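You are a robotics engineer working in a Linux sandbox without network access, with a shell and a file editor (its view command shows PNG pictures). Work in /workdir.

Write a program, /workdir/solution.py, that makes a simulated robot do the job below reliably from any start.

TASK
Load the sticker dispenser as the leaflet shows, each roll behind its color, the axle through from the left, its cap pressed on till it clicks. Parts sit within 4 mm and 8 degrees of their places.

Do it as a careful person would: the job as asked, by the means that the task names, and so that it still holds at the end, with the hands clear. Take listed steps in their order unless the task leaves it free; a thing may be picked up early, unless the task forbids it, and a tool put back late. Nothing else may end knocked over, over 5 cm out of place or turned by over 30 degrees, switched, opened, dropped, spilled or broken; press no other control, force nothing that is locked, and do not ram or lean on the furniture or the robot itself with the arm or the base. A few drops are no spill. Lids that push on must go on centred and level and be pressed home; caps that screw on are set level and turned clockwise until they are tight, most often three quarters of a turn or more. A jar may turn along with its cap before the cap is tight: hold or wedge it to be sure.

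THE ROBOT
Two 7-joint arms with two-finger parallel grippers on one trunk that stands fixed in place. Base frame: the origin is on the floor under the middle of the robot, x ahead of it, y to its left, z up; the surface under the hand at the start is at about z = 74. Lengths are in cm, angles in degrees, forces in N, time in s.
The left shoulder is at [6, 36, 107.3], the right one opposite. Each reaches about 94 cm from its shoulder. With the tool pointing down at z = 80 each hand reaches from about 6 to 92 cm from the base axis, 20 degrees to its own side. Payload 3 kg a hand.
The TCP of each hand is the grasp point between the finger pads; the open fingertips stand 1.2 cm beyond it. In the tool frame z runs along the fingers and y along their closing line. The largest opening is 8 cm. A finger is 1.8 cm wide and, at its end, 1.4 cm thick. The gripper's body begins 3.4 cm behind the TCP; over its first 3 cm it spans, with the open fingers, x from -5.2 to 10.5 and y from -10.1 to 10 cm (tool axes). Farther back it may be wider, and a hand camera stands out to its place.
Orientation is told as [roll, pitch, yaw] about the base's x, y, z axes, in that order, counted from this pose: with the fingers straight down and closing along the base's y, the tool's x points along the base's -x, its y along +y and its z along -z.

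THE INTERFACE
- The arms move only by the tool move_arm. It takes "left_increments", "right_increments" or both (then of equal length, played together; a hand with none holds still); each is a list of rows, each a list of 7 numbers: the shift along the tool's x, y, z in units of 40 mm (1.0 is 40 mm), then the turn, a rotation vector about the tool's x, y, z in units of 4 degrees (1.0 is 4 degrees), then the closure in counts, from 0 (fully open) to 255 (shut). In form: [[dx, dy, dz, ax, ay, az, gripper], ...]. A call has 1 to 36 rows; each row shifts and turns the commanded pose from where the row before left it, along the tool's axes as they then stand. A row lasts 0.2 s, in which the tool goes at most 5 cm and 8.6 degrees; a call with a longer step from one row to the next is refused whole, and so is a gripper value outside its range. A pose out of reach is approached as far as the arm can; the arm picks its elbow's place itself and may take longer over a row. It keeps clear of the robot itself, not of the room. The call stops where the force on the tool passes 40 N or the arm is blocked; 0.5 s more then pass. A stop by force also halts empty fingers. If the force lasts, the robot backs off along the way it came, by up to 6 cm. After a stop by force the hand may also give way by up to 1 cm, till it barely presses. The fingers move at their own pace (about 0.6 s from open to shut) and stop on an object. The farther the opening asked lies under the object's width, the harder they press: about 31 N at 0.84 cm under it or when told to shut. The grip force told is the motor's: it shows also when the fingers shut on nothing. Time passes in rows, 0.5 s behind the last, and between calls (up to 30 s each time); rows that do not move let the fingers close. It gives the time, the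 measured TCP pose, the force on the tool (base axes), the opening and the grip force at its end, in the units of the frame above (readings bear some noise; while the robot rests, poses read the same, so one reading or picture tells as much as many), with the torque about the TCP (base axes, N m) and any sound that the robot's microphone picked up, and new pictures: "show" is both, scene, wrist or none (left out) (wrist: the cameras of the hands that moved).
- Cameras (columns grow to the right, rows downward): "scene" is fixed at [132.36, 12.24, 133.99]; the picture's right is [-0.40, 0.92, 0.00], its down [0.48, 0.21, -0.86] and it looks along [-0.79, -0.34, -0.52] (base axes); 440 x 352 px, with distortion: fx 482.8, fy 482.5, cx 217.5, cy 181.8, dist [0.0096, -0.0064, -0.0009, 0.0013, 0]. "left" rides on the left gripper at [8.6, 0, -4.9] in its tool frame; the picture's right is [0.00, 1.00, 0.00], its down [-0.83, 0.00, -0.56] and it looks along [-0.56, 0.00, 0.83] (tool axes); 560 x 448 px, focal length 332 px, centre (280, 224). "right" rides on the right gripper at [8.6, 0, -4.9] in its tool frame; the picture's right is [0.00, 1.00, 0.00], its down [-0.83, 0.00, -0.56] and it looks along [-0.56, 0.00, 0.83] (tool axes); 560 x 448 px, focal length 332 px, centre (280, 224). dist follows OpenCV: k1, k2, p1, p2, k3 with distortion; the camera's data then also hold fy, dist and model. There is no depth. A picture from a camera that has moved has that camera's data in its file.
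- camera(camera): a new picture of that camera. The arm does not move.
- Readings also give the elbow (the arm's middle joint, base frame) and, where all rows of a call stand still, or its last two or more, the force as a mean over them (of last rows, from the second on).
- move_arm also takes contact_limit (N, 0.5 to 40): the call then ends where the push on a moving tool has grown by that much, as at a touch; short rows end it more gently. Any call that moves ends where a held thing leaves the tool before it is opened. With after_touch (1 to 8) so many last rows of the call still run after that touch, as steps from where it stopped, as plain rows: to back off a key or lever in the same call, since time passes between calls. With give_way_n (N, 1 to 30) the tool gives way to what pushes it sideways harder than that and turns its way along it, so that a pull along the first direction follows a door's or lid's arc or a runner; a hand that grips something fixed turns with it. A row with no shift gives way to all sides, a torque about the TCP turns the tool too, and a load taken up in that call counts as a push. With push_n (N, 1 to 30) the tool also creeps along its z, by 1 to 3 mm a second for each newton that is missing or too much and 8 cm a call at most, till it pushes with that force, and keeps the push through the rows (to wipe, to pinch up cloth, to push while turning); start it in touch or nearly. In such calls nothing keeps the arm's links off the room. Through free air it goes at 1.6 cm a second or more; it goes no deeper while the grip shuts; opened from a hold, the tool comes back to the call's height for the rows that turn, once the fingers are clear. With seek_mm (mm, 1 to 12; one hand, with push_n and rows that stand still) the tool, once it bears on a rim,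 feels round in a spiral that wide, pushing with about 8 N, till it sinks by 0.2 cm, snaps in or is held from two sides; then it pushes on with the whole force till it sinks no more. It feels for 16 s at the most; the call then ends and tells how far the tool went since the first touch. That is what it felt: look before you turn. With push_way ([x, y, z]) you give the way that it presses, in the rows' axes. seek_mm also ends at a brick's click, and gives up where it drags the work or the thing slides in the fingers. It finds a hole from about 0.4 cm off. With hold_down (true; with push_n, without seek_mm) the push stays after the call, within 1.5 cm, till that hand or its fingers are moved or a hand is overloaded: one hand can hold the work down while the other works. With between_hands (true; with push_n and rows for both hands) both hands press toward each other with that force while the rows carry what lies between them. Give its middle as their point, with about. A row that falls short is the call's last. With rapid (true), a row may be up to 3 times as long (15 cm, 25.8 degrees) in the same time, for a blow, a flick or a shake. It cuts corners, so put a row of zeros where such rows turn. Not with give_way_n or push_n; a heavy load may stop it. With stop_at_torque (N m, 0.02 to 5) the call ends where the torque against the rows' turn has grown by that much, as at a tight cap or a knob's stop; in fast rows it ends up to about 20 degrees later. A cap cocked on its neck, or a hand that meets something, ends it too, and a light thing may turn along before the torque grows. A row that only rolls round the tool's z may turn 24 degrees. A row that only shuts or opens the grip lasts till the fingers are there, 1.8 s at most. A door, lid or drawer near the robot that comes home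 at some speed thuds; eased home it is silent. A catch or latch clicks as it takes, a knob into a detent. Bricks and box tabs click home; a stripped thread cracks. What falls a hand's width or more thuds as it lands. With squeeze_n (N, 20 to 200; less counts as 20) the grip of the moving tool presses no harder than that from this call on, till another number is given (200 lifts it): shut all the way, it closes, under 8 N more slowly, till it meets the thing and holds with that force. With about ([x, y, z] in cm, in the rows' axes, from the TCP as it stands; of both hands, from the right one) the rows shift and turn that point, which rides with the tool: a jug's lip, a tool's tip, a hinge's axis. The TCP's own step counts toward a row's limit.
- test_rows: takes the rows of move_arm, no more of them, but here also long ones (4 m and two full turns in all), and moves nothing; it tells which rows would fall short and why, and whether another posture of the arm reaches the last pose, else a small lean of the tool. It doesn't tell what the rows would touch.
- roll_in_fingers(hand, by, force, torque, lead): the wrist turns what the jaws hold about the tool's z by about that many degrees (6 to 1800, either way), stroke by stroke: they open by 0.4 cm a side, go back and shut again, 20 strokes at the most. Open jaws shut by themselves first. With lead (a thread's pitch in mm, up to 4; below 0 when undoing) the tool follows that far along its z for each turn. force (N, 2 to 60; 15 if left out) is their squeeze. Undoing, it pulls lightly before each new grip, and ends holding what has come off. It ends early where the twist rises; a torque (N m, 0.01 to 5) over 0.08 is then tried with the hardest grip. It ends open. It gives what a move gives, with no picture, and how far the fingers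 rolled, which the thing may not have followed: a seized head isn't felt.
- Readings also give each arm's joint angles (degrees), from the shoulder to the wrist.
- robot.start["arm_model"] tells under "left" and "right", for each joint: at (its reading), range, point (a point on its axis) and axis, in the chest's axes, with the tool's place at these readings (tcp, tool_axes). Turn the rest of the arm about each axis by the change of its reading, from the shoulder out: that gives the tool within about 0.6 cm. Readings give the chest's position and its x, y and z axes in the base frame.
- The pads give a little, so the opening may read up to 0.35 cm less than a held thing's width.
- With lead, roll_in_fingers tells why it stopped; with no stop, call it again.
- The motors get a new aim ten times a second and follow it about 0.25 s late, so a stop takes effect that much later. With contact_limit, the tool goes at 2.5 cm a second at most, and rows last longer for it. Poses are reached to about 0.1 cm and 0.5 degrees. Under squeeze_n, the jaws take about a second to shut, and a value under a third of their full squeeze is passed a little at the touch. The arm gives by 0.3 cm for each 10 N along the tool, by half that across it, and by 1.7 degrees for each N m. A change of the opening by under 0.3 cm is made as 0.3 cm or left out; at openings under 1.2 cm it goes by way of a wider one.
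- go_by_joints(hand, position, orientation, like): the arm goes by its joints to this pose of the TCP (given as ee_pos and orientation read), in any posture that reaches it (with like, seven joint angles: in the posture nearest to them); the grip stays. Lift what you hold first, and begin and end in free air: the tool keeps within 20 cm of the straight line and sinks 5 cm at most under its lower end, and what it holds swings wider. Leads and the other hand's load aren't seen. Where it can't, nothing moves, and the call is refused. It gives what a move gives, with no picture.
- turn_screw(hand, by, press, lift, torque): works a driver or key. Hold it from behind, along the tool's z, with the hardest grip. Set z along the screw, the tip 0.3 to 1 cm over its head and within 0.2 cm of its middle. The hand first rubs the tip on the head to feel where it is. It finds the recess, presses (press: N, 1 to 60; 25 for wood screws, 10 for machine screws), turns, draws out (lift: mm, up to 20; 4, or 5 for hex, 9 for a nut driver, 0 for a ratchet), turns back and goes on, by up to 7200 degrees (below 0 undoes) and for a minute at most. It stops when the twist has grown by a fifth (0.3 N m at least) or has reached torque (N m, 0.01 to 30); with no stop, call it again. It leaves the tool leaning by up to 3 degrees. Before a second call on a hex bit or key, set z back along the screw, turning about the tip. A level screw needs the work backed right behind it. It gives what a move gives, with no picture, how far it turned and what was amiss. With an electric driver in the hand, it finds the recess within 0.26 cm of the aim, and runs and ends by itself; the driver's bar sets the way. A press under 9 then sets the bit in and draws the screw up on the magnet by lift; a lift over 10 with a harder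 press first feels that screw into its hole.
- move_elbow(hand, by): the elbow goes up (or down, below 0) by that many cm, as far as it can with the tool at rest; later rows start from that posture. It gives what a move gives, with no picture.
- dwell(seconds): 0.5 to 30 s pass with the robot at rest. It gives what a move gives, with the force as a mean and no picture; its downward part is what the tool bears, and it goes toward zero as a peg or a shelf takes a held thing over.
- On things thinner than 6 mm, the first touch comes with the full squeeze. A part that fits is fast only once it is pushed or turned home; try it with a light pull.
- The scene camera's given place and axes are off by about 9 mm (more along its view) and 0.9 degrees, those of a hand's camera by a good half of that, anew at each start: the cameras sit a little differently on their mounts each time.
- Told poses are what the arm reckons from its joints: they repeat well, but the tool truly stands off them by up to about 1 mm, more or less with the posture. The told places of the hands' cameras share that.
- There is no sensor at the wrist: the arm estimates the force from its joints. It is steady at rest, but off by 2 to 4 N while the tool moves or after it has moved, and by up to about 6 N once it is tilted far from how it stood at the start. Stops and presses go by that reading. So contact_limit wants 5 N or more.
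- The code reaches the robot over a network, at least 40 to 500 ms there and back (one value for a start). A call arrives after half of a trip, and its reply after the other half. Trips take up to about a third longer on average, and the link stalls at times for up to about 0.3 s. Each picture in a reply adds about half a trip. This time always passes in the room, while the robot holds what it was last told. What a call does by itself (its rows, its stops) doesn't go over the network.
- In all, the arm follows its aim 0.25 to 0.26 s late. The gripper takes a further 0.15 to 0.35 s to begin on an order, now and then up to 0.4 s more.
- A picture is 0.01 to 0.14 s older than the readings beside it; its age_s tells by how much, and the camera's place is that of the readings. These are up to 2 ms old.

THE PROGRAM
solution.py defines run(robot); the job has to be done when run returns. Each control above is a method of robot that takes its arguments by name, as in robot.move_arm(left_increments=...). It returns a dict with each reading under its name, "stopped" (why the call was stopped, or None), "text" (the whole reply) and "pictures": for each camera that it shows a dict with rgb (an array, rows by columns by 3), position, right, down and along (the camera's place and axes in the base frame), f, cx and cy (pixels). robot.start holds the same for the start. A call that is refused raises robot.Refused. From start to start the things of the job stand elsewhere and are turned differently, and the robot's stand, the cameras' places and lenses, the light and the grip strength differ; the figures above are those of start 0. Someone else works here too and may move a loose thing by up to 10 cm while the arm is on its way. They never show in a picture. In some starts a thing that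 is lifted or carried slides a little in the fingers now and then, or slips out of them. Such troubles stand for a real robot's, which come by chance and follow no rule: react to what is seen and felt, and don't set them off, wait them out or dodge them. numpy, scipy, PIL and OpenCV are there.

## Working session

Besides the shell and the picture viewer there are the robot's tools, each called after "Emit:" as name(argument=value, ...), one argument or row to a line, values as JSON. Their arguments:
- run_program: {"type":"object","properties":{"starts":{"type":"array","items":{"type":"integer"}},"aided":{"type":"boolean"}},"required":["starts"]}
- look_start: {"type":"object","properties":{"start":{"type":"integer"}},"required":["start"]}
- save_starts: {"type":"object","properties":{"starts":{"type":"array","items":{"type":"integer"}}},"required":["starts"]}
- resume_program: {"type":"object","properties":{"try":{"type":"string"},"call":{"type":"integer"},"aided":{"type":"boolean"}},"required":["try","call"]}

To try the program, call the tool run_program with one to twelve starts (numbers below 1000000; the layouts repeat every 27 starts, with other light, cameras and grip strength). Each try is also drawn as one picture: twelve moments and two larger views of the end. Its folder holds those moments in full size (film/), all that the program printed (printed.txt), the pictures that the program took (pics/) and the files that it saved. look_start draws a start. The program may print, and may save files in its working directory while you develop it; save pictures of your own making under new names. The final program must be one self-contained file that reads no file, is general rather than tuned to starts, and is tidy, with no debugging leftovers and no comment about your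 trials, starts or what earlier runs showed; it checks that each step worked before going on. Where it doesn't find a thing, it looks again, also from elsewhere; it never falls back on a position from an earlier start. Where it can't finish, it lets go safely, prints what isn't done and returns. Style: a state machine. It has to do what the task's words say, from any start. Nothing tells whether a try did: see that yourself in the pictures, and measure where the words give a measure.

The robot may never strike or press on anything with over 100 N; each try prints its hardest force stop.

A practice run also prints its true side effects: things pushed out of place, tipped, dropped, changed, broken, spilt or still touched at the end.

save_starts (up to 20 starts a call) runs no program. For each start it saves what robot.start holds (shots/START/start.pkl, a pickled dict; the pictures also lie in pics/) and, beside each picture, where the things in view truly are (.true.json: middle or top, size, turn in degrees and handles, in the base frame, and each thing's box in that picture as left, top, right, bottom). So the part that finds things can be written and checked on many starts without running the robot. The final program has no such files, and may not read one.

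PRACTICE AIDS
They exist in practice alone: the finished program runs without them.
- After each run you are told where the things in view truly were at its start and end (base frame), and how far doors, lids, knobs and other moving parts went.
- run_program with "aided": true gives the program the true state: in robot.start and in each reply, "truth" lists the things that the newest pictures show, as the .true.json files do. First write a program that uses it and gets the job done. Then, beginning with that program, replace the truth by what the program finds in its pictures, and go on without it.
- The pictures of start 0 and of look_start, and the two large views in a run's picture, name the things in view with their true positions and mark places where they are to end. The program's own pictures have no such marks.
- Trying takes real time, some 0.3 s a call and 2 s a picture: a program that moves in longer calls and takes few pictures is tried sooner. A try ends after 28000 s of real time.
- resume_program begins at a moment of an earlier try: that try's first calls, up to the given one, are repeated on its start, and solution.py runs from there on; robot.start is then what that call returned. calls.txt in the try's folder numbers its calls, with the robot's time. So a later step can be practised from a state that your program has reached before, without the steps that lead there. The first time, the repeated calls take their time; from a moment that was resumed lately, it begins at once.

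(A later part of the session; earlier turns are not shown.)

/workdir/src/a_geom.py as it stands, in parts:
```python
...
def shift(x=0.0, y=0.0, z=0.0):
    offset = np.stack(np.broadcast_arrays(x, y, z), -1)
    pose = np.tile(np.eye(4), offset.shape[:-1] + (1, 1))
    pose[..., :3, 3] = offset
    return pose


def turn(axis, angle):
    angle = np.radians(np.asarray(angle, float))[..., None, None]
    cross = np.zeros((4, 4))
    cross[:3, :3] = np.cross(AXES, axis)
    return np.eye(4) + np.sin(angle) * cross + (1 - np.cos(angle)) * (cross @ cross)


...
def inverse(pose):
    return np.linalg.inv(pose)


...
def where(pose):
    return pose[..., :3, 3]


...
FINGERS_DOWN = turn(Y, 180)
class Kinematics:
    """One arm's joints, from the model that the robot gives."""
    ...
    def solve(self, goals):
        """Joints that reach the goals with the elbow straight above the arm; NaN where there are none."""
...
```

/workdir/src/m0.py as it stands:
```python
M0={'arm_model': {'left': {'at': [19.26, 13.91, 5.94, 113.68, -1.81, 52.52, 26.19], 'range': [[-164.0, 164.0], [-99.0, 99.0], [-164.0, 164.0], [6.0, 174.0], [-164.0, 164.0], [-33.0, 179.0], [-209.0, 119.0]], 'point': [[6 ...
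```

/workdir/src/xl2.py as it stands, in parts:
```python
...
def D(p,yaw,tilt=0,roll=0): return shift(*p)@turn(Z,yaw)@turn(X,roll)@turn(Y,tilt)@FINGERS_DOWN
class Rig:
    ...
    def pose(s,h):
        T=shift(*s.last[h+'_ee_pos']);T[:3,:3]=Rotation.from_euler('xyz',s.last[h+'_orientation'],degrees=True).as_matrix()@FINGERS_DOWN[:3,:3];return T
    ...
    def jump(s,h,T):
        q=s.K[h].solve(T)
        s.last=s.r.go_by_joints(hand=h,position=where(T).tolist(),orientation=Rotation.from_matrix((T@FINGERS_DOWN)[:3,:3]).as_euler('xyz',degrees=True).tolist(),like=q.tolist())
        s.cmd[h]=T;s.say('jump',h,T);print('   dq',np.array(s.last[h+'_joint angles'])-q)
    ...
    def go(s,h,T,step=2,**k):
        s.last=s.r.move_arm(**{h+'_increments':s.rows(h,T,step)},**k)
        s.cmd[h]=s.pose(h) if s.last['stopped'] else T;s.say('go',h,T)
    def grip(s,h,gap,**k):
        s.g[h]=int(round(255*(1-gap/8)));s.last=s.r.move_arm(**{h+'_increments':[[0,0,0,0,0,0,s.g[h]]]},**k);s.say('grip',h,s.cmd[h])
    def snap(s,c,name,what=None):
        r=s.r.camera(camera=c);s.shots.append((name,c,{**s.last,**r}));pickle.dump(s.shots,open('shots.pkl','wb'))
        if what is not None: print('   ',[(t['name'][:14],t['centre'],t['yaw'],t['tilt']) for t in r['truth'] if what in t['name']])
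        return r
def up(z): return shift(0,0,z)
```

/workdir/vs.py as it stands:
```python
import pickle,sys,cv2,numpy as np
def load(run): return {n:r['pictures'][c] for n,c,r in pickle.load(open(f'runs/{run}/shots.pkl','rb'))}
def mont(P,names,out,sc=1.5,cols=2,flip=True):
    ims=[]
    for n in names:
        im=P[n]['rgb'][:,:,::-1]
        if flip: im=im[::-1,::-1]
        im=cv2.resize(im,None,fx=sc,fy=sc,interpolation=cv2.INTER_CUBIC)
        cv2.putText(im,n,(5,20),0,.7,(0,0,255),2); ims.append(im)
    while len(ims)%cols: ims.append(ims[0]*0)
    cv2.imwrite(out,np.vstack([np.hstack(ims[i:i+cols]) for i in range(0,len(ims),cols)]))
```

```bash
cd /workdir; cat runs/011_start0/printed.txt | sed -e 's/(.dispenser axle[^)]*)//; s/(.spacer[^)]*)//g; s/(.green[^)]*)//g; s/(.yellow[^)]*)//g; s/(.axle[^)]*)//g' | cut -c1-170 | grep -v dq; tail -1 runs/011_start0/calls.txt; python -c "
from vs import *
P=load('011_start0');mont(P,['bpre','bgrip','b5','b3.5','open','end'],'v/a.png',1.1,3)"
```

```text
both l 256.9 [42.86  2.95 78.73] e [-0.23 -0.12  0.  ] 0.9 F [-0.2, 1.0, -0.5] M [-0.11, -0.14, 0.03] gap 0.0 23.1 J [38, 24, 2, 136, 98, 25, 37]  {}
both r 256.9 [ 42.86 -13.97  78.43] e [ 0.    0.16 -0.01] 0.2 F [1.5, -1.1, 3.3] M [0.01, -0.2, -0.34] gap 2.13 31.4 J [6, 27, 5, 144, 96, 62, 10]  {}
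grip r 258.4 [ 42.84 -13.97  78.44] e [-0.02  0.    0.01] 0.1 F [0.4, 1.7, 0.5] M [-0.03, -0.2, -0.37] gap 3.42 0.1 J [6, 27, 5, 144, 96, 62, 10]  {}
go r 260.2 [ 42.81 -13.87  90.3 ] e [-0.05  0.1  -0.13] 0.2 F [-0.1, 5.1, -0.1] M [-0.24, -0.14, -0.27] gap 3.42 0.1 J [6, 4, 6, 152, 90, 62, 26]  {}
go l 261.3 [42.92  4.98 79.82] e [0.06 0.03 0.09] 0.1 F [-0.9, 0.1, -0.5] M [-0.15, -0.23, -0.06] gap 0.0 23.3 J [37, 21, 2, 138, 96, 26, 37]  {}
go l 263.1 [42.85  5.   91.76] e [-0.01  0.05  0.03] 0.0 F [-1.4, 0.7, 0.7] M [-0.25, -0.34, 0.09] gap 0.0 23.8 J [37, 1, 1, 146, 72, 29, 64]  {}
jump l 265.3 [ 41.97  30.02 104.97] e [-0.03  0.02 -0.03] 0.3 F [-1.9, 1.2, -1.8] M [-0.25, -0.12, 0.03] gap 0.0 24.1 J [2, -32, 0, 154, 23, 59, 79]  {}
jump r 269.1 [ 54.99 -14.97 100.  ] e [-0.01  0.03  0.  ] 0.2 F [-0.5, 1.5, -0.5] M [-0.07, -0.11, -0.3] gap 3.42 0.1 J [14, -1, 12, 134, -26, 39, -103]  {}
jump r 271.6 [ 84.6  -28.3   85.96] e [ 0.04 -0.05  0.01] 0.3 F [-1.2, 2.8, 2.3] M [-0.03, -0.05, -0.3] gap 3.42 0.0 J [6, 51, 1, 77, -21, 38, -127]  {}
    [('guide bar', [88.0, -30.3, 74.7], 149.0, 0)]
go r 273.3 [ 84.56 -28.23  79.04] e [-0.    0.02  0.09] 0.2 F [-0.9, 1.4, 1.4] M [0.06, -0.02, -0.25] gap 3.42 0.1 J [6, 59, 0, 74, -23, 33, -125]  {}
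go r 275.1 [ 84.59 -28.25  75.98] e [0.03 0.   0.03] 0.2 F [-1.0, 0.9, 1.2] M [0.22, -0.08, -0.15] gap 3.42 0.2 J [7, 63, 0, 71, -23, 32, -124]  {}
grip r 276.4 [ 84.6  -28.25  76.  ] e [0.04 0.   0.05] 0.2 F [-0.9, 0.5, 1.2] M [0.22, -0.16, -0.19] gap 1.32 30.9 J [7, 63, 0, 72, -23, 32, -124]  {}
    [('guide bar', [87.9, -30.4, 74.7], 149.0, 0)]
go r 278.6 [ 84.49 -28.29  89.91] e [-0.07 -0.04 -0.04] 0.3 F [-0.9, 0.8, 1.3] M [0.1, -0.16, -0.29] gap 1.32 30.9 J [5, 47, 3, 78, -22, 41, -127]  {}
    [('guide bar', [87.9, -30.4, 88.6], 149.0, 0)]
jump r 284.7 [ 37.96 -10.27  88.92] e [-0.06  0.02 -0.03] 0.2 F [1.9, 2.2, -0.6] M [-0.06, 0.12, -0.02] gap 1.32 30.8 J [37, -4, 3, 158, 50, 20, 83]  {}
go r 286.1 [ 37.99 -10.36  81.16] e [-0.03 -0.07  0.01] 0.3 F [-1.2, 1.6, 0.7] M [-0.05, -0.19, -0.12] gap 1.32 31.2 J [37, 12, 6, 151, 78, 14, 57]  {}
    [('guide bar', [38.0, -6.5, 79.8], -90.0, 0)]
go r 287.6 [ 38.01 -10.34  80.34] e [-0.01 -0.05 -0.01] 0.3 F [-0.5, 2.5, 0.7] M [-0.01, -0.08, -0.08] gap 1.32 31.1 J [37, 14, 6, 150, 80, 14, 55]  {}
    [('dispenser fram', [41.5, -6.3, 77.0], -90.0, 0), , , ('red sticker ro', [42.9, -10.3, 78.4], -178.0, 90), , , , ('guide bar', [38.0, -6.5, 79.1], -90.0, 0), , ('lea
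go r 288.8 [ 37.99 -10.33  80.29] e [-0.03 -0.04  0.24] 0.2 F [-0.7, 2.9, 7.3] M [-0.17, -0.05, -0.08] gap 1.32 31.7 J [37, 14, 6, 150, 80, 13, 54]  {}
    [('dispenser fram', [41.5, -6.3, 77.0], -90.0, 0), , , ('red sticker ro', [42.9, -10.3, 78.4], -177.0, 90), , , , ('guide bar', [38.0, -6.5, 79.0], -90.0, 0), , ('lea
go r 289.9 [ 37.99 -10.32  80.29] e [-0.03 -0.03  0.54] 0.3 F [-2.9, 1.7, 17.0] M [0.03, -0.02, 0.01] gap 1.32 31.2 J [37, 14, 6, 150, 80, 13, 54]  {}
    [('dispenser fram', [41.5, -6.3, 77.0], -90.0, 0), , , ('red sticker ro', [42.9, -10.3, 78.4], -177.0, 90), , , , ('guide bar', [38.0, -6.5, 79.0], -90.0, 0), , ('lea
go r 290.9 [ 37.99 -10.32  80.29] e [-0.03 -0.03  0.84] 0.4 F [-4.4, 1.4, 25.7] M [-0.17, 0.01, -0.09] gap 1.32 30.8 J [37, 14, 6, 150, 81, 13, 54]  {}
    [('dispenser fram', [41.5, -6.3, 77.0], -90.0, 0), , , ('red sticker ro', [42.9, -10.3, 78.4], -177.0, 90), , , , ('guide bar', [38.0, -6.5, 79.0], -90.0, 0), , ('lea
grip r 293.0 [ 37.97 -10.32  80.3 ] e [-0.05 -0.03  0.85] 0.4 F [-0.7, 1.3, 1.2] M [0.1, -0.02, -0.12] gap 1.71 0.0 J [37, 14, 6, 150, 81, 13, 54]  {}
    [('dispenser fram', [41.5, -6.3, 77.0], -90.0, 0), , , ('red sticker ro', [43.0, -10.2, 78.5], -20.0, 93), , , , ('guide bar', [38.0, -6.5, 79.0], -90.0, 0), , ('leaf
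go r 294.9 [ 38.03 -10.31  87.9 ] e [ 0.01 -0.02 -0.05] 0.2 F [-0.1, 1.9, -1.2] M [-0.09, -0.03, -0.36] gap 1.74 0.1 J [38, -2, 3, 157, 54, 19, 81]  {}
    [('dispenser fram', [41.5, -6.3, 77.0], -90.0, 0), , , ('red sticker ro', [42.9, -10.3, 78.3], 0.0, 90), , , , ('guide bar', [38.0, -6.5, 79.0], -90.0, 0), , ('leafle
225 295.3 s camera
```

View /workdir/v/a.png

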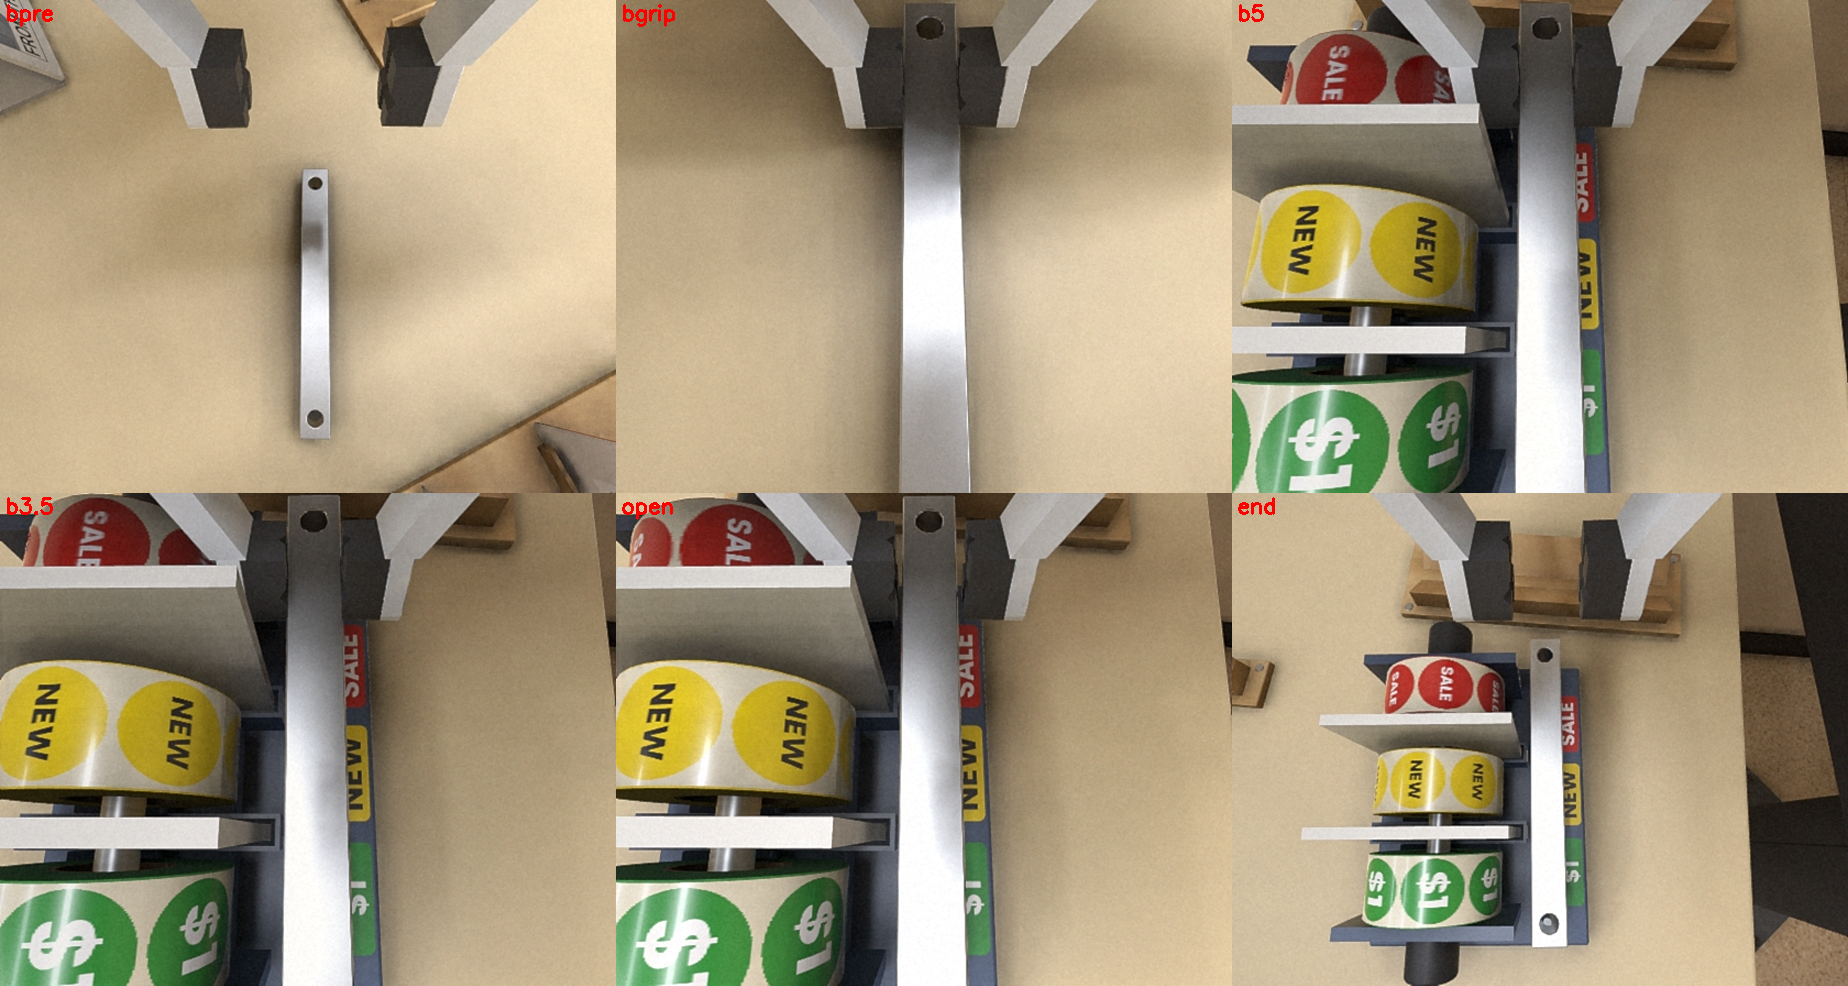

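```bash
cd /workdir; tail -16 runs/011_start0/calls.txt; cat > src/e10.py <<'E'
def run(robot):
    x=Rig(robot,M0);h='right'
    F=shift(41.45,-6.13,74)@turn(Z,-90.2)
    H=D((4,0,1.95),0,20)
    P=lambda z:F@shift(0,-3.42,z)@H
    x.go(h,P(7));x.go(h,P(4.7));
    for z in (4.1,3.8):
        x.go(h,P(z),.3);x.snap(h,f'b{z}','bar')
    x.grip(h,1.75);x.snap(h,'open','bar');x.go(h,P(12));x.snap(h,'end','bar');x.snap('scene','s')
E
cat src/a_geom.py src/xl2.py src/m0.py src/e10.py > solution.py
```

```text
210 284.7 s go_by_joints
211 286.1 s move_arm
212 286.3 s camera
213 287.6 s move_arm
214 287.7 s camera
215 288.8 s move_arm
216 289.0 s camera
217 289.9 s move_arm
218 290.0 s camera
219 290.9 s move_arm
220 291.1 s camera
221 293.0 s move_arm
222 293.2 s camera
223 294.9 s move_arm
224 295.0 s camera
225 295.3 s camera
```

Emit:
resume_program(
  try="011_start0",
  call=212,
  aided=true,
)

```text
start 0: the program ran to its end; ended at 296 s after 12 calls; force stops 0; side effects: none; picture: runs/012_start0/film.png
truly, at the start (base frame, cm): dispenser frame middle [57.0, -26.4, 77.0], turned 179.0 degrees; green sticker roll middle [32.0, -19.5, 77.7], turned -41.0 degrees; yellow sticker roll middle [44.0, -20.7, 77.7], turned -41.0 degrees; red sticker roll middle [38.0, -20.1, 77.7], turned -40.0 degrees; spacer plate middle [77.9, -16.1, 78.3], turned 174.0 degrees; spacer plate middle [73.4, -15.6, 78.3], turned 174.0 degrees; dispenser axle middle [60.7, -13.7, 76.3], turned -96.0 degrees; guide bar middle [88.0, -30.3, 74.7], turned 149.0 degrees; axle cap middle [55.7, -3.2, 75.0], turned 83.0 degrees; leaflet middle [47.8, -45.4, 87.3], turned 178.0 degrees
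truly, at the end (base frame, cm): dispenser frame middle [41.5, -6.3, 77.0], turned -90.0 degrees; green sticker roll middle [42.9, -2.2, 78.3], turned 0.0 degrees; yellow sticker roll middle [42.9, -6.3, 78.4], turned 180.0 degrees; red sticker roll middle [42.8, -10.3, 78.4], turned 0.0 degrees; spacer plate middle [42.9, -4.3, 78.9], turned 90.0 degrees; spacer plate middle [42.8, -8.3, 78.9], turned 90.0 degrees; dispenser axle middle [42.9, -6.1, 78.3], turned 0.0 degrees; guide bar middle [38.0, -6.3, 77.3], turned -91.0 degrees; axle cap middle [42.8, -13.4, 78.3], turned 180.0 degrees; leaflet middle [47.8, -45.5, 87.3], turned 178.0 degrees
go r 288.3 [ 37.99 -10.11  82.96] e [-0.03  0.01  0.01] 0.3 F [-0.2, 1.0, -0.8] M [0.12, -0.15, -0.16] gap 1.32 31.5 J [38, 8, 5, 153, 71, 15, 65]  {}
go r 289.4 [ 38.   -10.11  80.73] e [-0.02  0.01  0.08] 0.3 F [-1.1, 1.4, 1.8] M [-0.12, -0.09, -0.21] gap 1.32 30.9 J [37, 13, 6, 150, 79, 13, 56]  {}
go r 290.6 [ 38.02 -10.07  80.14] e [0.   0.05 0.09] 0.3 F [-1.5, 1.5, 1.6] M [-0.07, -0.13, -0.2] gap 1.32 30.6 J [37, 14, 6, 150, 81, 13, 54]  {}
    [('guide bar', [38.0, -6.3, 78.8], -90.0, 0)]
go r 291.7 [ 37.98 -10.07  79.81] e [-0.04  0.05  0.06] 0.3 F [-1.4, 1.9, 2.4] M [-0.18, -0.18, -0.14] gap 1.32 30.9 J [37, 15, 7, 149, 82, 13, 53]  {}
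    [('guide bar', [38.0, -6.3, 78.5], -90.0, 0)]
grip r 293.3 [ 37.98 -10.07  79.83] e [-0.04  0.05  0.08] 0.3 F [-1.1, 2.1, 3.5] M [-0.2, -0.13, -0.13] gap 1.71 0.1 J [37, 15, 7, 149, 82, 13, 53]  {}
    [('guide bar', [38.0, -6.3, 77.3], -91.0, 0)]
go r 295.1 [ 38.04 -10.08  87.92] e [ 0.02  0.04 -0.03] 0.3 F [0.0, 2.0, -1.6] M [-0.06, -0.08, -0.33] gap 1.74 0.1 J [38, -2, 3, 157, 53, 19, 81]  {}
    [('guide bar', [38.0, -6.3, 77.3], -91.0, 0)]
```

```bash
cd /workdir; cat runs/012_start0/printed.txt | cut -c1-170; python -c "
from vs import *
P=load('012_start0');mont(P,['b3.8','open','end'],'v/a.png',1.1,3)"
```

```text
go r 288.3 [ 37.99 -10.11  82.96] e [-0.03  0.01  0.01] 0.3 F [-0.2, 1.0, -0.8] M [0.12, -0.15, -0.16] gap 1.32 31.5 J [38, 8, 5, 153, 71, 15, 65]  {}
go r 289.4 [ 38.   -10.11  80.73] e [-0.02  0.01  0.08] 0.3 F [-1.1, 1.4, 1.8] M [-0.12, -0.09, -0.21] gap 1.32 30.9 J [37, 13, 6, 150, 79, 13, 56]  {}
go r 290.6 [ 38.02 -10.07  80.14] e [0.   0.05 0.09] 0.3 F [-1.5, 1.5, 1.6] M [-0.07, -0.13, -0.2] gap 1.32 30.6 J [37, 14, 6, 150, 81, 13, 54]  {}
    [('guide bar', [38.0, -6.3, 78.8], -90.0, 0)]
go r 291.7 [ 37.98 -10.07  79.81] e [-0.04  0.05  0.06] 0.3 F [-1.4, 1.9, 2.4] M [-0.18, -0.18, -0.14] gap 1.32 30.9 J [37, 15, 7, 149, 82, 13, 53]  {}
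    [('guide bar', [38.0, -6.3, 78.5], -90.0, 0)]
grip r 293.3 [ 37.98 -10.07  79.83] e [-0.04  0.05  0.08] 0.3 F [-1.1, 2.1, 3.5] M [-0.2, -0.13, -0.13] gap 1.71 0.1 J [37, 15, 7, 149, 82, 13, 53]  {}
    [('guide bar', [38.0, -6.3, 77.3], -91.0, 0)]
go r 295.1 [ 38.04 -10.08  87.92] e [ 0.02  0.04 -0.03] 0.3 F [0.0, 2.0, -1.6] M [-0.06, -0.08, -0.33] gap 1.74 0.1 J [38, -2, 3, 157, 53, 19, 81]  {}
    [('guide bar', [38.0, -6.3, 77.3], -91.0, 0)]
```

View /workdir/v/a.png

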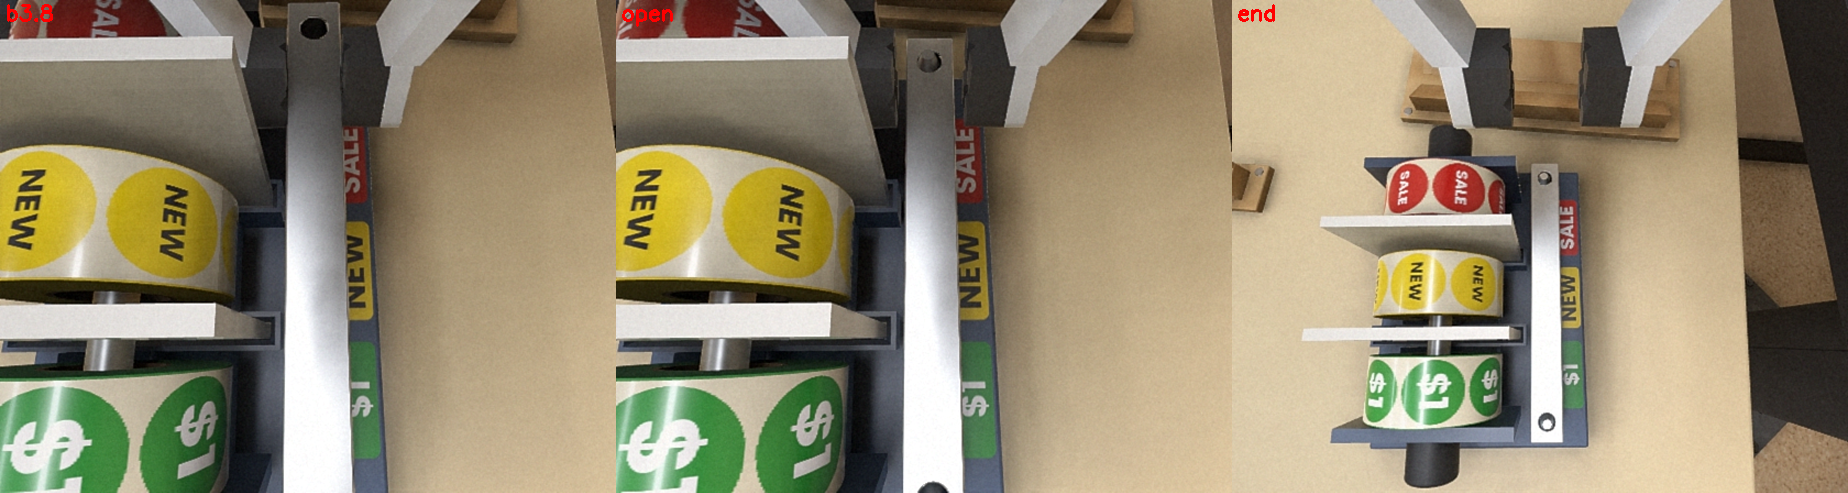

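```bash
cd /workdir; python -c "
from vs import *
P={**load('003_start0'),**load('004_start0')};print(list(P));print(list(load('006_start0')))
mont(P,['f1','f4','f7','f10'],'v/a.png',1.5,2)"
```

```text
['leafU0', 'leafU1', 'leafU2', 'leafU3', 'leafD0', 'leafD1', 'leafD2', 'leafD3', 'frameF', 'frameT', 'frameR', 'axle', 'cap', 'plates', 'bar', 'rolls', 'axle2', 'plates2', 'f0', 'f1', 'f2', 'f3', 'f4', 'f5', 'f6', 'f7', 'f8', 'f9', 'f10', 'f11', 'f12', 'a0', 'a1', 'a2', 'a3', 'a4', 'a5', 'a6', 'a7', 'p0', 'p1', 'p2', 'p3', 'p4', 'p5', 'p6', 'b0', 'b1', 'b2', 'r0', 'r1', 'r2', 'r3', 'r4', 'r5', 'r6', 'c0', 'c1', 'c2', 'c3', 'c4', 'g0', 'g64', 'g128', 'g160', 'g192', 'g224', 'g255', 'hl0', 'hr0', 'hs0', 'hl1', 'hl2', 'hl3']
['h0', 'h0b', 'h1', 'h1b', 'h2', 'h2b', 'held', 'lift', 'lifts', 'moved', 'moveds', 'end']
```

View /workdir/v/a.png

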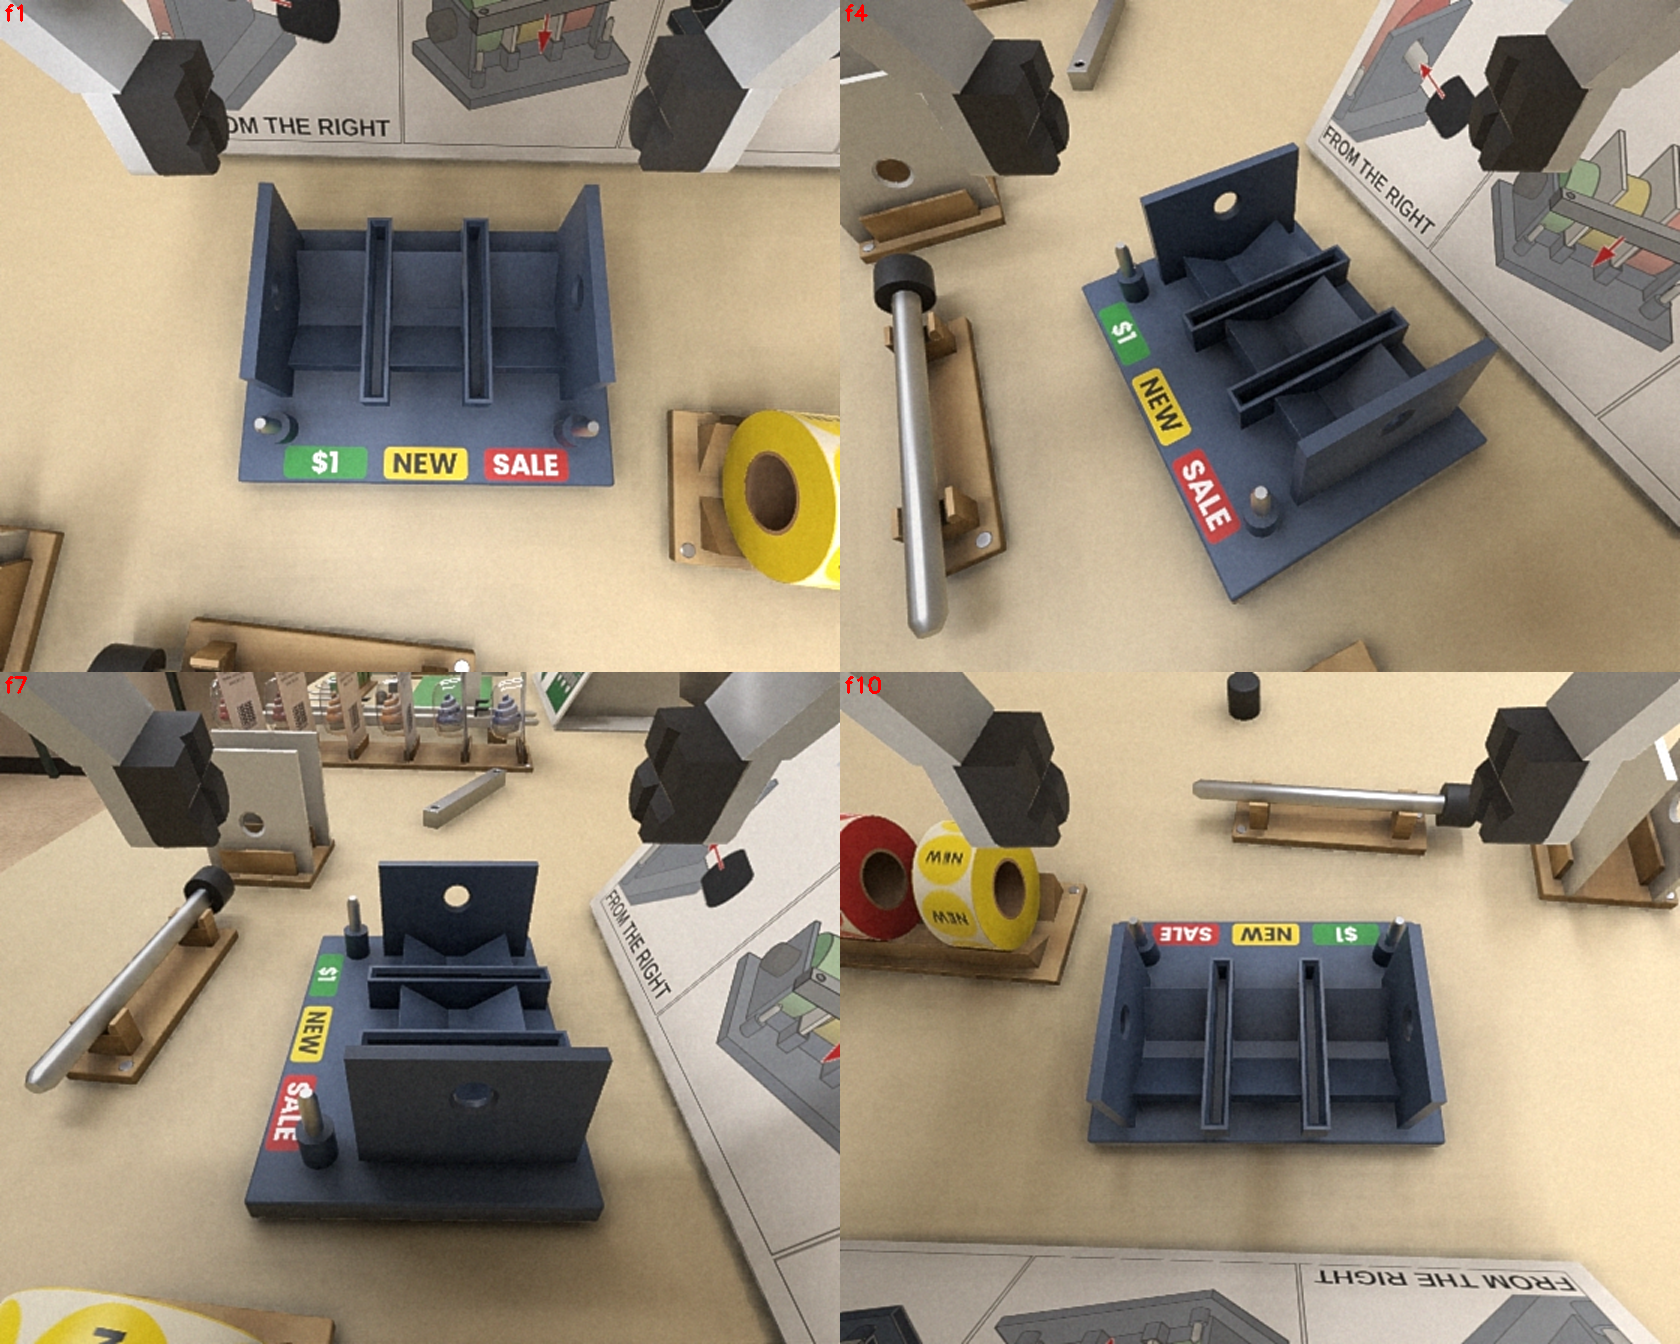

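```bash
cd /workdir; cat > src/e11.py <<'E'
CAM=shift(8.6,0,-4.9)@turn(Y,-34.26)
def look(eye,target,yaw):
    d=np.r_[target,74]-np.array(eye,float);d=turn(Z,-yaw)[:3,:3]@d
    T=shift(*eye)@turn(Z,yaw)@turn(X,np.degrees(np.arctan2(d[1],-d[2])))@turn(Y,-np.degrees(np.arctan2(d[0],np.hypot(d[1],d[2]))))@FINGERS_DOWN
    return T@inverse(CAM)
VIEWS={'right':[((44,-20,117),(47,-19),0),((60,-17,116),(76,-17),0),((58,-22,114),(60,2),80)],
       'left':[((44,6,117),(48,2),-10),((58,12,116),(75,6),-20),((52,4,115),(58,-26),-75)]}
def run(robot):
    x=Rig(robot,robot.start)
    for c in ('left','right','scene'): x.shots.append(('s'+c,c,robot.start))
    park=lambda h:x.jump(h,D((42,30 if h=='left' else -28,130),0))
    for h in ('left','right'): x.go(h,up(max(1,108-x.pose(h)[2,3]))@x.pose(h))
    park('left')
    for h in ('right','left'):
        for i,v in enumerate(VIEWS[h]):
            x.jump(h,look(*v));x.snap(h,f'{h}{i}')
        park(h)
    x.snap('scene','scene')
E
cat src/a_geom.py src/xl2.py src/e11.py > solution.py; python - <<'E'
import pickle
exec(open('/workdir/solution.py').read())
d=pickle.load(open('/workdir/shots/0/start.pkl','rb'))
for h in VIEWS:
    K=Kinematics(d,h)
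    for v in VIEWS[h]:
        T=look(*v);print(h,where(T),K.solve(T),(T@CAM)[:3,2])
    print(K.solve(D((42,30 if h=='left' else -28,130),0)))
E
```

```text
right [ 48.96 -19.8  108.44] [ 16.32   2.33   0.   111.54   9.3   95.03  14.4 ] [ 0.07  0.02 -1.  ]
right [ 67.23 -17.   109.24] [16.04 25.12  0.   78.58  3.67 89.2  15.59] [ 0.36  0.   -0.93]
right [ 59.15 -13.78 108.61] [ 23.01   6.85   0.   106.68  -1.17  70.93 -56.64] [ 0.04  0.51 -0.86]
[ 12.5  -31.14   0.   115.35  -0.    95.79  12.52]
left [ 49.08   4.46 108.65] [30.91 12.7   0.   97.82 13.34 94.7  17.92] [ 0.09 -0.09 -0.99]
left [ 65.06   9.46 109.55] [24.04 25.01  0.   78.45  0.53 87.56  3.98] [ 0.37 -0.13 -0.92]
left [ 54.07  -4.55 110.47] [ 39.15  12.84   0.    96.89   3.85  69.99 -37.11] [ 0.12 -0.59 -0.8 ]
[  9.47 -31.75   0.   115.81  -0.01  95.93   9.46]
```

Emit:
run_program(
  starts=[100,101,102,103,104,105,106,107,108,109,110,111],
  aided=true,
)

```text
start 100: the program ran to its end; ended at 25 s after 19 calls; force stops 0; side effects: none; picture: runs/013_start100/film.png
truly, at the start (base frame, cm): dispenser frame middle [67.0, -19.6, 77.0], turned -7.0 degrees; green sticker roll middle [27.7, -15.2, 77.7], turned -37.0 degrees; yellow sticker roll middle [39.6, -15.6, 77.7], turned -37.0 degrees; red sticker roll middle [33.6, -15.4, 77.7], turned -36.0 degrees; spacer plate middle [73.1, -8.7, 78.3], turned 178.0 degrees; spacer plate middle [68.6, -8.6, 78.3], turned 178.0 degrees; dispenser axle middle [55.9, -7.5, 76.3], turned -92.0 degrees; guide bar middle [57.2, 5.5, 74.7], turned 16.0 degrees; axle cap middle [50.6, -21.4, 75.0], turned 166.0 degrees; leaflet middle [60.1, -37.6, 87.3], turned 175.0 degrees
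truly, at the end (base frame, cm): dispenser frame middle [67.0, -19.6, 77.0], turned -7.0 degrees; green sticker roll middle [27.7, -15.2, 77.7], turned -37.0 degrees; yellow sticker roll middle [39.6, -15.6, 77.7], turned -37.0 degrees; red sticker roll middle [33.6, -15.4, 77.7], turned -36.0 degrees; spacer plate middle [73.1, -8.7, 78.3], turned 178.0 degrees; spacer plate middle [68.6, -8.6, 78.3], turned 178.0 degrees; dispenser axle middle [55.9, -7.5, 76.3], turned -92.0 degrees; guide bar middle [57.2, 5.5, 74.7], turned 16.0 degrees; axle cap middle [50.6, -21.4, 75.0], turned 166.0 degrees
go l 2.2 [ 40.62   5.96 108.03] e [ 0.02 -0.05  0.03] 0.0 F [-0.2, -1.3, 0.0] M [0.06, 0.01, -0.27] gap 7.99 0.2 J [32, -16, 9, 134, 3, 61, 39]  {}
go r 3.1 [ 45.25 -28.24 108.01] e [0.04 0.   0.01] 0.1 F [0.9, -0.4, -1.0] M [-0.01, 0.08, -0.13] gap 7.99 0.0 J [5, -26, 6, 144, 3, 62, 9]  {}
jump l 4.9 [ 41.98  30.06 130.01] e [-0.02  0.06  0.01] 0.2 F [-3.1, -1.0, 0.3] M [0.04, -0.38, -0.04] gap 7.99 0.0 J [9, -32, 0, 116, 0, 96, 9]  {}
   dq [-0.18 -0.25  0.    0.23  0.1  -0.18 -0.16]
jump r 6.8 [ 48.97 -19.76 108.5 ] e [0.01 0.04 0.06] 0.2 F [1.6, -0.5, -0.4] M [-0.14, 0.02, -0.1] gap 7.99 0.0 J [13, 2, 4, 111, 9, 95, 15]  {}
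   dq [-3.43  0.11  3.5  -0.14 -0.1   0.03  0.29]
jump r 8.9 [ 67.24 -17.02 109.27] e [ 0.01 -0.02  0.03] 0.3 F [3.1, -4.1, 1.5] M [0.24, 0.28, -0.09] gap 7.99 0.0 J [14, 25, 3, 78, 2, 89, 16]  {}
   dq [-2.24  0.12  3.   -0.19 -1.38  0.18  0.7 ]
jump r 11.8 [ 59.18 -13.72 108.61] e [ 0.03  0.06 -0.  ] 0.2 F [1.1, -1.2, -0.6] M [0.13, 0.1, -0.02] gap 7.99 0.0 J [20, 7, 3, 107, -2, 71, -56]  {}
   dq [-2.71 -0.11  2.9   0.11 -0.34 -0.26  0.14]
jump r 14.6 [ 41.96 -28.06 129.98] e [-0.04 -0.06 -0.02] 0.2 F [2.2, -0.1, -1.0] M [0.06, 0.28, -0.09] gap 7.99 0.1 J [12, -31, 0, 115, 0, 96, 12]  {}
   dq [-0.92  0.05  0.5  -0.02  0.4   0.07 -0.43]
jump l 16.9 [ 49.03   4.47 108.64] e [-0.05  0.01 -0.01] 0.2 F [-0.4, 0.2, 3.7] M [-0.12, -0.23, -0.14] gap 7.99 0.1 J [32, 13, -1, 98, 14, 95, 18]  {}
   dq [ 0.59  0.02 -0.7   0.08  0.15  0.07 -0.13]
jump l 18.9 [ 65.1    9.49 109.52] e [ 0.04  0.03 -0.03] 0.3 F [0.0, -1.2, -0.4] M [0.09, -0.06, -0.21] gap 7.99 0.1 J [24, 25, 0, 78, 0, 88, 4]  {}
   dq [-0.34  0.22  0.5  -0.26 -0.34  0.32  0.23]
jump l 21.1 [ 54.05  -4.55 110.48] e [-0.02  0.    0.01] 0.3 F [-0.4, -0.5, 0.2] M [-0.02, 0.15, -0.16] gap 7.99 0.1 J [38, 13, 2, 97, 3, 70, -37]  {}
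   dq [-1.65 -0.01  1.9   0.1  -0.56 -0.12  0.02]
jump l 24.3 [ 42.11  29.95 129.98] e [ 0.11 -0.05 -0.02] 0.1 F [-1.3, -0.4, -0.5] M [0.12, -0.1, -0.11] gap 7.99 0.1 J [9, -32, 0, 116, 0, 96, 9]  {}
   dq [-0.38  0.15  0.3  -0.07  0.1  -0.08 -0.16]

start 101: the program ran to its end; ended at 25 s after 19 calls; force stops 0; side effects: none; picture: runs/013_start101/film.png
truly, at the start (base frame, cm): dispenser frame middle [55.5, -28.2, 77.0], turned 31.0 degrees; green sticker roll middle [29.2, -24.0, 77.7], turned -35.0 degrees; yellow sticker roll middle [41.2, -24.1, 77.7], turned -35.0 degrees; red sticker roll middle [35.2, -24.0, 77.7], turned -34.0 degrees; spacer plate middle [74.5, -16.2, 78.3], turned 180.0 degrees; spacer plate middle [70.0, -16.2, 78.3], turned 180.0 degrees; dispenser axle middle [57.2, -15.5, 76.3], turned -90.0 degrees; guide bar middle [62.7, -4.4, 74.7], turned 37.0 degrees; axle cap middle [53.4, -8.9, 75.0], turned -57.0 degrees; leaflet middle [56.9, -50.1, 87.3], turned 177.0 degrees
truly, at the end (base frame, cm): dispenser frame middle [55.5, -28.2, 77.0], turned 31.0 degrees; green sticker roll middle [29.2, -24.0, 77.7], turned -35.0 degrees; yellow sticker roll middle [41.2, -24.1, 77.7], turned -35.0 degrees; red sticker roll middle [35.2, -24.0, 77.7], turned -34.0 degrees; spacer plate middle [74.5, -16.2, 78.3], turned 180.0 degrees; spacer plate middle [70.0, -16.2, 78.3], turned 180.0 degrees; dispenser axle middle [57.2, -15.5, 76.3], turned -90.0 degrees; guide bar middle [62.7, -4.4, 74.7], turned 37.0 degrees; axle cap middle [53.4, -8.9, 75.0], turned -57.0 degrees
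go l 2.1 [ 40.92   3.73 109.64] e [ 0.02  0.04 -0.02] 0.0 F [-0.2, 0.3, -1.9] M [-0.07, -0.1, -0.11] gap 8.0 0.1 J [35, -14, 7, 130, 2, 64, 41]  {}
go r 3.2 [ 47.45 -39.96 108.21] e [-0.01  0.01 -0.06] 0.0 F [-0.4, -0.8, -0.7] M [0.03, -0.06, -0.06] gap 8.0 0.0 J [-5, -23, 0, 141, 0, 62, -6]  {}
jump l 4.9 [ 42.02  30.04 129.99] e [ 0.02  0.04 -0.01] 0.2 F [-0.6, -0.5, -0.5] M [0.01, -0.2, -0.01] gap 8.0 0.0 J [9, -32, 0, 116, 0, 96, 9]  {}
   dq [-0.5  -0.02  0.2   0.07  0.2  -0.06 -0.47]
jump r 6.9 [ 48.97 -19.8  108.42] e [ 0.01  0.   -0.02] 0.2 F [0.6, -0.3, -0.3] M [0.18, -0.03, -0.07] gap 8.0 0.1 J [12, 2, 4, 112, 9, 95, 14]  {}
   dq [-4.32 -0.05  4.4   0.07 -0.11 -0.13 -0.01]
jump r 9.2 [ 67.23 -17.03 109.26] e [ 0.   -0.03  0.02] 0.1 F [-0.3, -0.5, 0.0] M [0.08, -0.04, -0.1] gap 8.0 0.1 J [16, 25, 0, 78, 3, 89, 16]  {}
   dq [-0.44  0.08  0.5  -0.22 -0.28  0.23  0.11]
jump r 12.4 [ 59.19 -13.78 108.6 ] e [ 0.04 -0.   -0.01] 0.1 F [0.0, -1.4, 0.2] M [0.05, -0.01, -0.05] gap 8.0 0.1 J [20, 7, 4, 107, -2, 71, -56]  {}
   dq [-3.41  0.12  3.6  -0.16 -0.44  0.07  0.23]
jump r 15.4 [ 41.99 -28.02 130.  ] e [-0.01 -0.02  0.  ] 0.3 F [0.7, -1.4, -1.3] M [0.14, -0.1, 0.0] gap 8.0 0.0 J [12, -31, 0, 115, 0, 96, 12]  {}
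   dq [-0.71  0.11  0.4  -0.1   0.4   0.09 -0.33]
jump l 17.6 [ 49.15   4.44 108.69] e [ 0.07 -0.02  0.04] 0.1 F [1.1, 0.8, 1.3] M [-0.04, 0.05, -0.01] gap 8.0 0.0 J [32, 13, -1, 98, 14, 95, 18]  {}
   dq [ 0.57  0.04 -0.7  -0.08  0.14  0.11 -0.13]
jump l 19.6 [ 65.14   9.51 109.53] e [ 0.08  0.05 -0.02] 0.3 F [-0.9, -1.7, -0.4] M [0.07, -0.13, -0.13] gap 8.0 0.1 J [24, 25, 0, 78, 0, 88, 4]  {}
   dq [-0.26  0.34  0.3  -0.53 -0.04  0.36  0.32]
jump l 21.9 [ 54.01  -4.63 110.43] e [-0.06 -0.08 -0.04] 0.2 F [1.8, 0.7, 1.3] M [-0.15, 0.11, -0.05] gap 8.0 0.1 J [36, 13, 3, 97, 3, 70, -37]  {}
   dq [-2.67  0.2   3.   -0.14 -0.76  0.22  0.51]
jump l 24.6 [ 41.97  30.09 130.04] e [-0.03  0.09  0.04] 0.0 F [0.6, -1.0, -0.3] M [0.12, -0.09, -0.08] gap 8.0 0.0 J [9, -32, 0, 116, 0, 96, 9]  {}
   dq [-0.4  -0.02  0.2  -0.03  0.1   0.14 -0.27]

start 102: the program ran to its end; ended at 28 s after 19 calls; force stops 0; side effects: none; picture: runs/013_start102/film.png
truly, at the start (base frame, cm): dispenser frame middle [58.3, -20.4, 77.0], turned 75.0 degrees; green sticker roll middle [32.9, -14.5, 77.7], turned -37.0 degrees; yellow sticker roll middle [44.8, -15.0, 77.7], turned -38.0 degrees; red sticker roll middle [38.9, -14.7, 77.7], turned -36.0 degrees; spacer plate middle [78.4, -8.5, 78.3], turned 177.0 degrees; spacer plate middle [73.9, -8.3, 78.3], turned 177.0 degrees; dispenser axle middle [61.2, -7.1, 76.3], turned -93.0 degrees; guide bar middle [41.8, 2.4, 74.7], turned 87.0 degrees; axle cap middle [49.0, -1.1, 75.0], turned 101.0 degrees; leaflet middle [62.0, -41.6, 87.3], turned 177.0 degrees
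truly, at the end (base frame, cm): dispenser frame middle [58.3, -20.4, 77.0], turned 75.0 degrees; green sticker roll middle [32.9, -14.5, 77.7], turned -37.0 degrees; yellow sticker roll middle [44.8, -15.0, 77.7], turned -38.0 degrees; red sticker roll middle [38.9, -14.7, 77.7], turned -36.0 degrees; spacer plate middle [78.4, -8.5, 78.3], turned 177.0 degrees; spacer plate middle [73.9, -8.3, 78.3], turned 177.0 degrees; dispenser axle middle [61.2, -7.1, 76.3], turned -93.0 degrees; guide bar middle [41.8, 2.4, 74.7], turned 87.0 degrees; axle cap middle [49.0, -1.1, 75.0], turned 101.0 degrees
go l 2.3 [ 40.83   4.35 108.04] e [ 0.03 -0.01  0.04] 0.0 F [0.9, 0.4, -0.2] M [0.0, 0.01, -0.09] gap 8.0 0.0 J [35, -14, 7, 132, 2, 61, 41]  {}
go r 3.5 [ 48.14 -33.94 108.02] e [-0.06  0.02  0.02] 0.0 F [0.1, -1.4, 0.4] M [0.26, -0.06, -0.14] gap 8.0 0.2 J [1, -22, 2, 141, 1, 62, 2]  {}
jump l 5.5 [ 41.98  30.   130.03] e [-0.02  0.    0.03] 0.1 F [0.6, -1.2, -1.2] M [0.08, -0.02, -0.06] gap 8.0 0.1 J [9, -32, 0, 116, 0, 96, 9]  {}
   dq [-0.16  0.    0.1  -0.05  0.1   0.06 -0.06]
jump r 7.5 [ 48.94 -19.79 108.44] e [-0.02  0.01  0.  ] 0.3 F [-0.3, -1.8, -0.7] M [0.27, -0.22, -0.19] gap 8.0 0.1 J [8, 2, 9, 112, 9, 95, 15]  {}
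   dq [-8.45  0.01  8.7   0.02 -0.41 -0.03  0.19]
jump r 10.1 [ 67.27 -17.02 109.22] e [ 0.04 -0.02 -0.02] 0.1 F [-0.3, -0.8, 0.0] M [-0.02, -0.19, -0.14] gap 8.0 0.1 J [16, 25, 1, 78, 3, 89, 16]  {}
   dq [-0.57  0.22  0.6  -0.34 -0.28  0.22  0.11]
jump r 13.3 [ 59.16 -13.8  108.65] e [ 0.01 -0.02  0.04] 0.2 F [0.0, -2.1, 1.0] M [0.29, -0.16, -0.08] gap 8.0 0.0 J [22, 7, 1, 107, -1, 71, -57]  {}
   dq [-1.13 -0.02  1.1  -0.12 -0.04  0.17 -0.16]
jump r 16.5 [ 41.98 -28.04 130.  ] e [-0.02 -0.04  0.  ] 0.3 F [0.3, -1.3, 0.3] M [0.28, -0.08, -0.13] gap 8.0 0.0 J [11, -31, 1, 115, 0, 96, 12]  {}
   dq [-1.44  0.08  1.   -0.09  0.4   0.21 -0.23]
jump l 19.6 [ 49.11   4.59 108.68] e [0.03 0.13 0.03] 0.0 F [1.1, 1.5, 1.7] M [-0.12, -0.12, 0.15] gap 8.0 0.1 J [31, 12, 0, 98, 13, 95, 18]  {}
   dq [-0.   -0.15  0.    0.1  -0.06 -0.07 -0.12]
jump l 21.7 [ 65.08   9.6  109.6 ] e [0.02 0.14 0.05] 0.2 F [-1.4, -0.1, -0.3] M [-0.07, -0.23, -0.07] gap 8.0 0.0 J [23, 25, 1, 78, 0, 88, 4]  {}
   dq [-0.83  0.07  0.9  -0.26 -0.24  0.38  0.12]
jump l 24.3 [ 54.04  -4.52 110.5 ] e [-0.03  0.03  0.03] 0.2 F [0.2, 1.0, 1.8] M [-0.04, -0.02, -0.07] gap 8.0 0.0 J [38, 13, 2, 97, 3, 70, -37]  {}
   dq [-1.55 -0.09  1.8   0.04 -0.66  0.04  0.41]
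jump l 27.2 [ 42.02  30.09 130.08] e [0.02 0.09 0.08] 0.3 F [1.0, 0.4, 0.6] M [0.01, 0.13, 0.02] gap 8.0 0.2 J [10, -32, 0, 116, 0, 96, 10]  {}
   dq [ 0.14  0.2  -0.2  -0.35 -0.1   0.36  0.14]

start 103: the program ran to its end; ended at 24 s after 19 calls; force stops 0; side effects: none; picture: runs/013_start103/film.png
truly, at the start (base frame, cm): dispenser frame middle [60.9, -24.8, 77.0], turned 93.0 degrees; green sticker roll middle [35.3, -22.7, 77.7], turned -30.0 degrees; yellow sticker roll middle [47.2, -21.6, 77.7], turned -30.0 degrees; red sticker roll middle [41.3, -22.2, 77.7], turned -29.0 degrees; spacer plate middle [79.6, -10.7, 78.3], turned -175.0 degrees; spacer plate middle [75.2, -11.1, 78.3], turned -175.0 degrees; dispenser axle middle [62.4, -11.6, 76.3], turned -85.0 degrees; guide bar middle [62.8, -2.3, 74.7], turned 22.0 degrees; axle cap middle [46.5, -5.6, 75.0], turned 124.0 degrees; leaflet middle [58.4, -45.4, 87.3], turned -175.0 degrees
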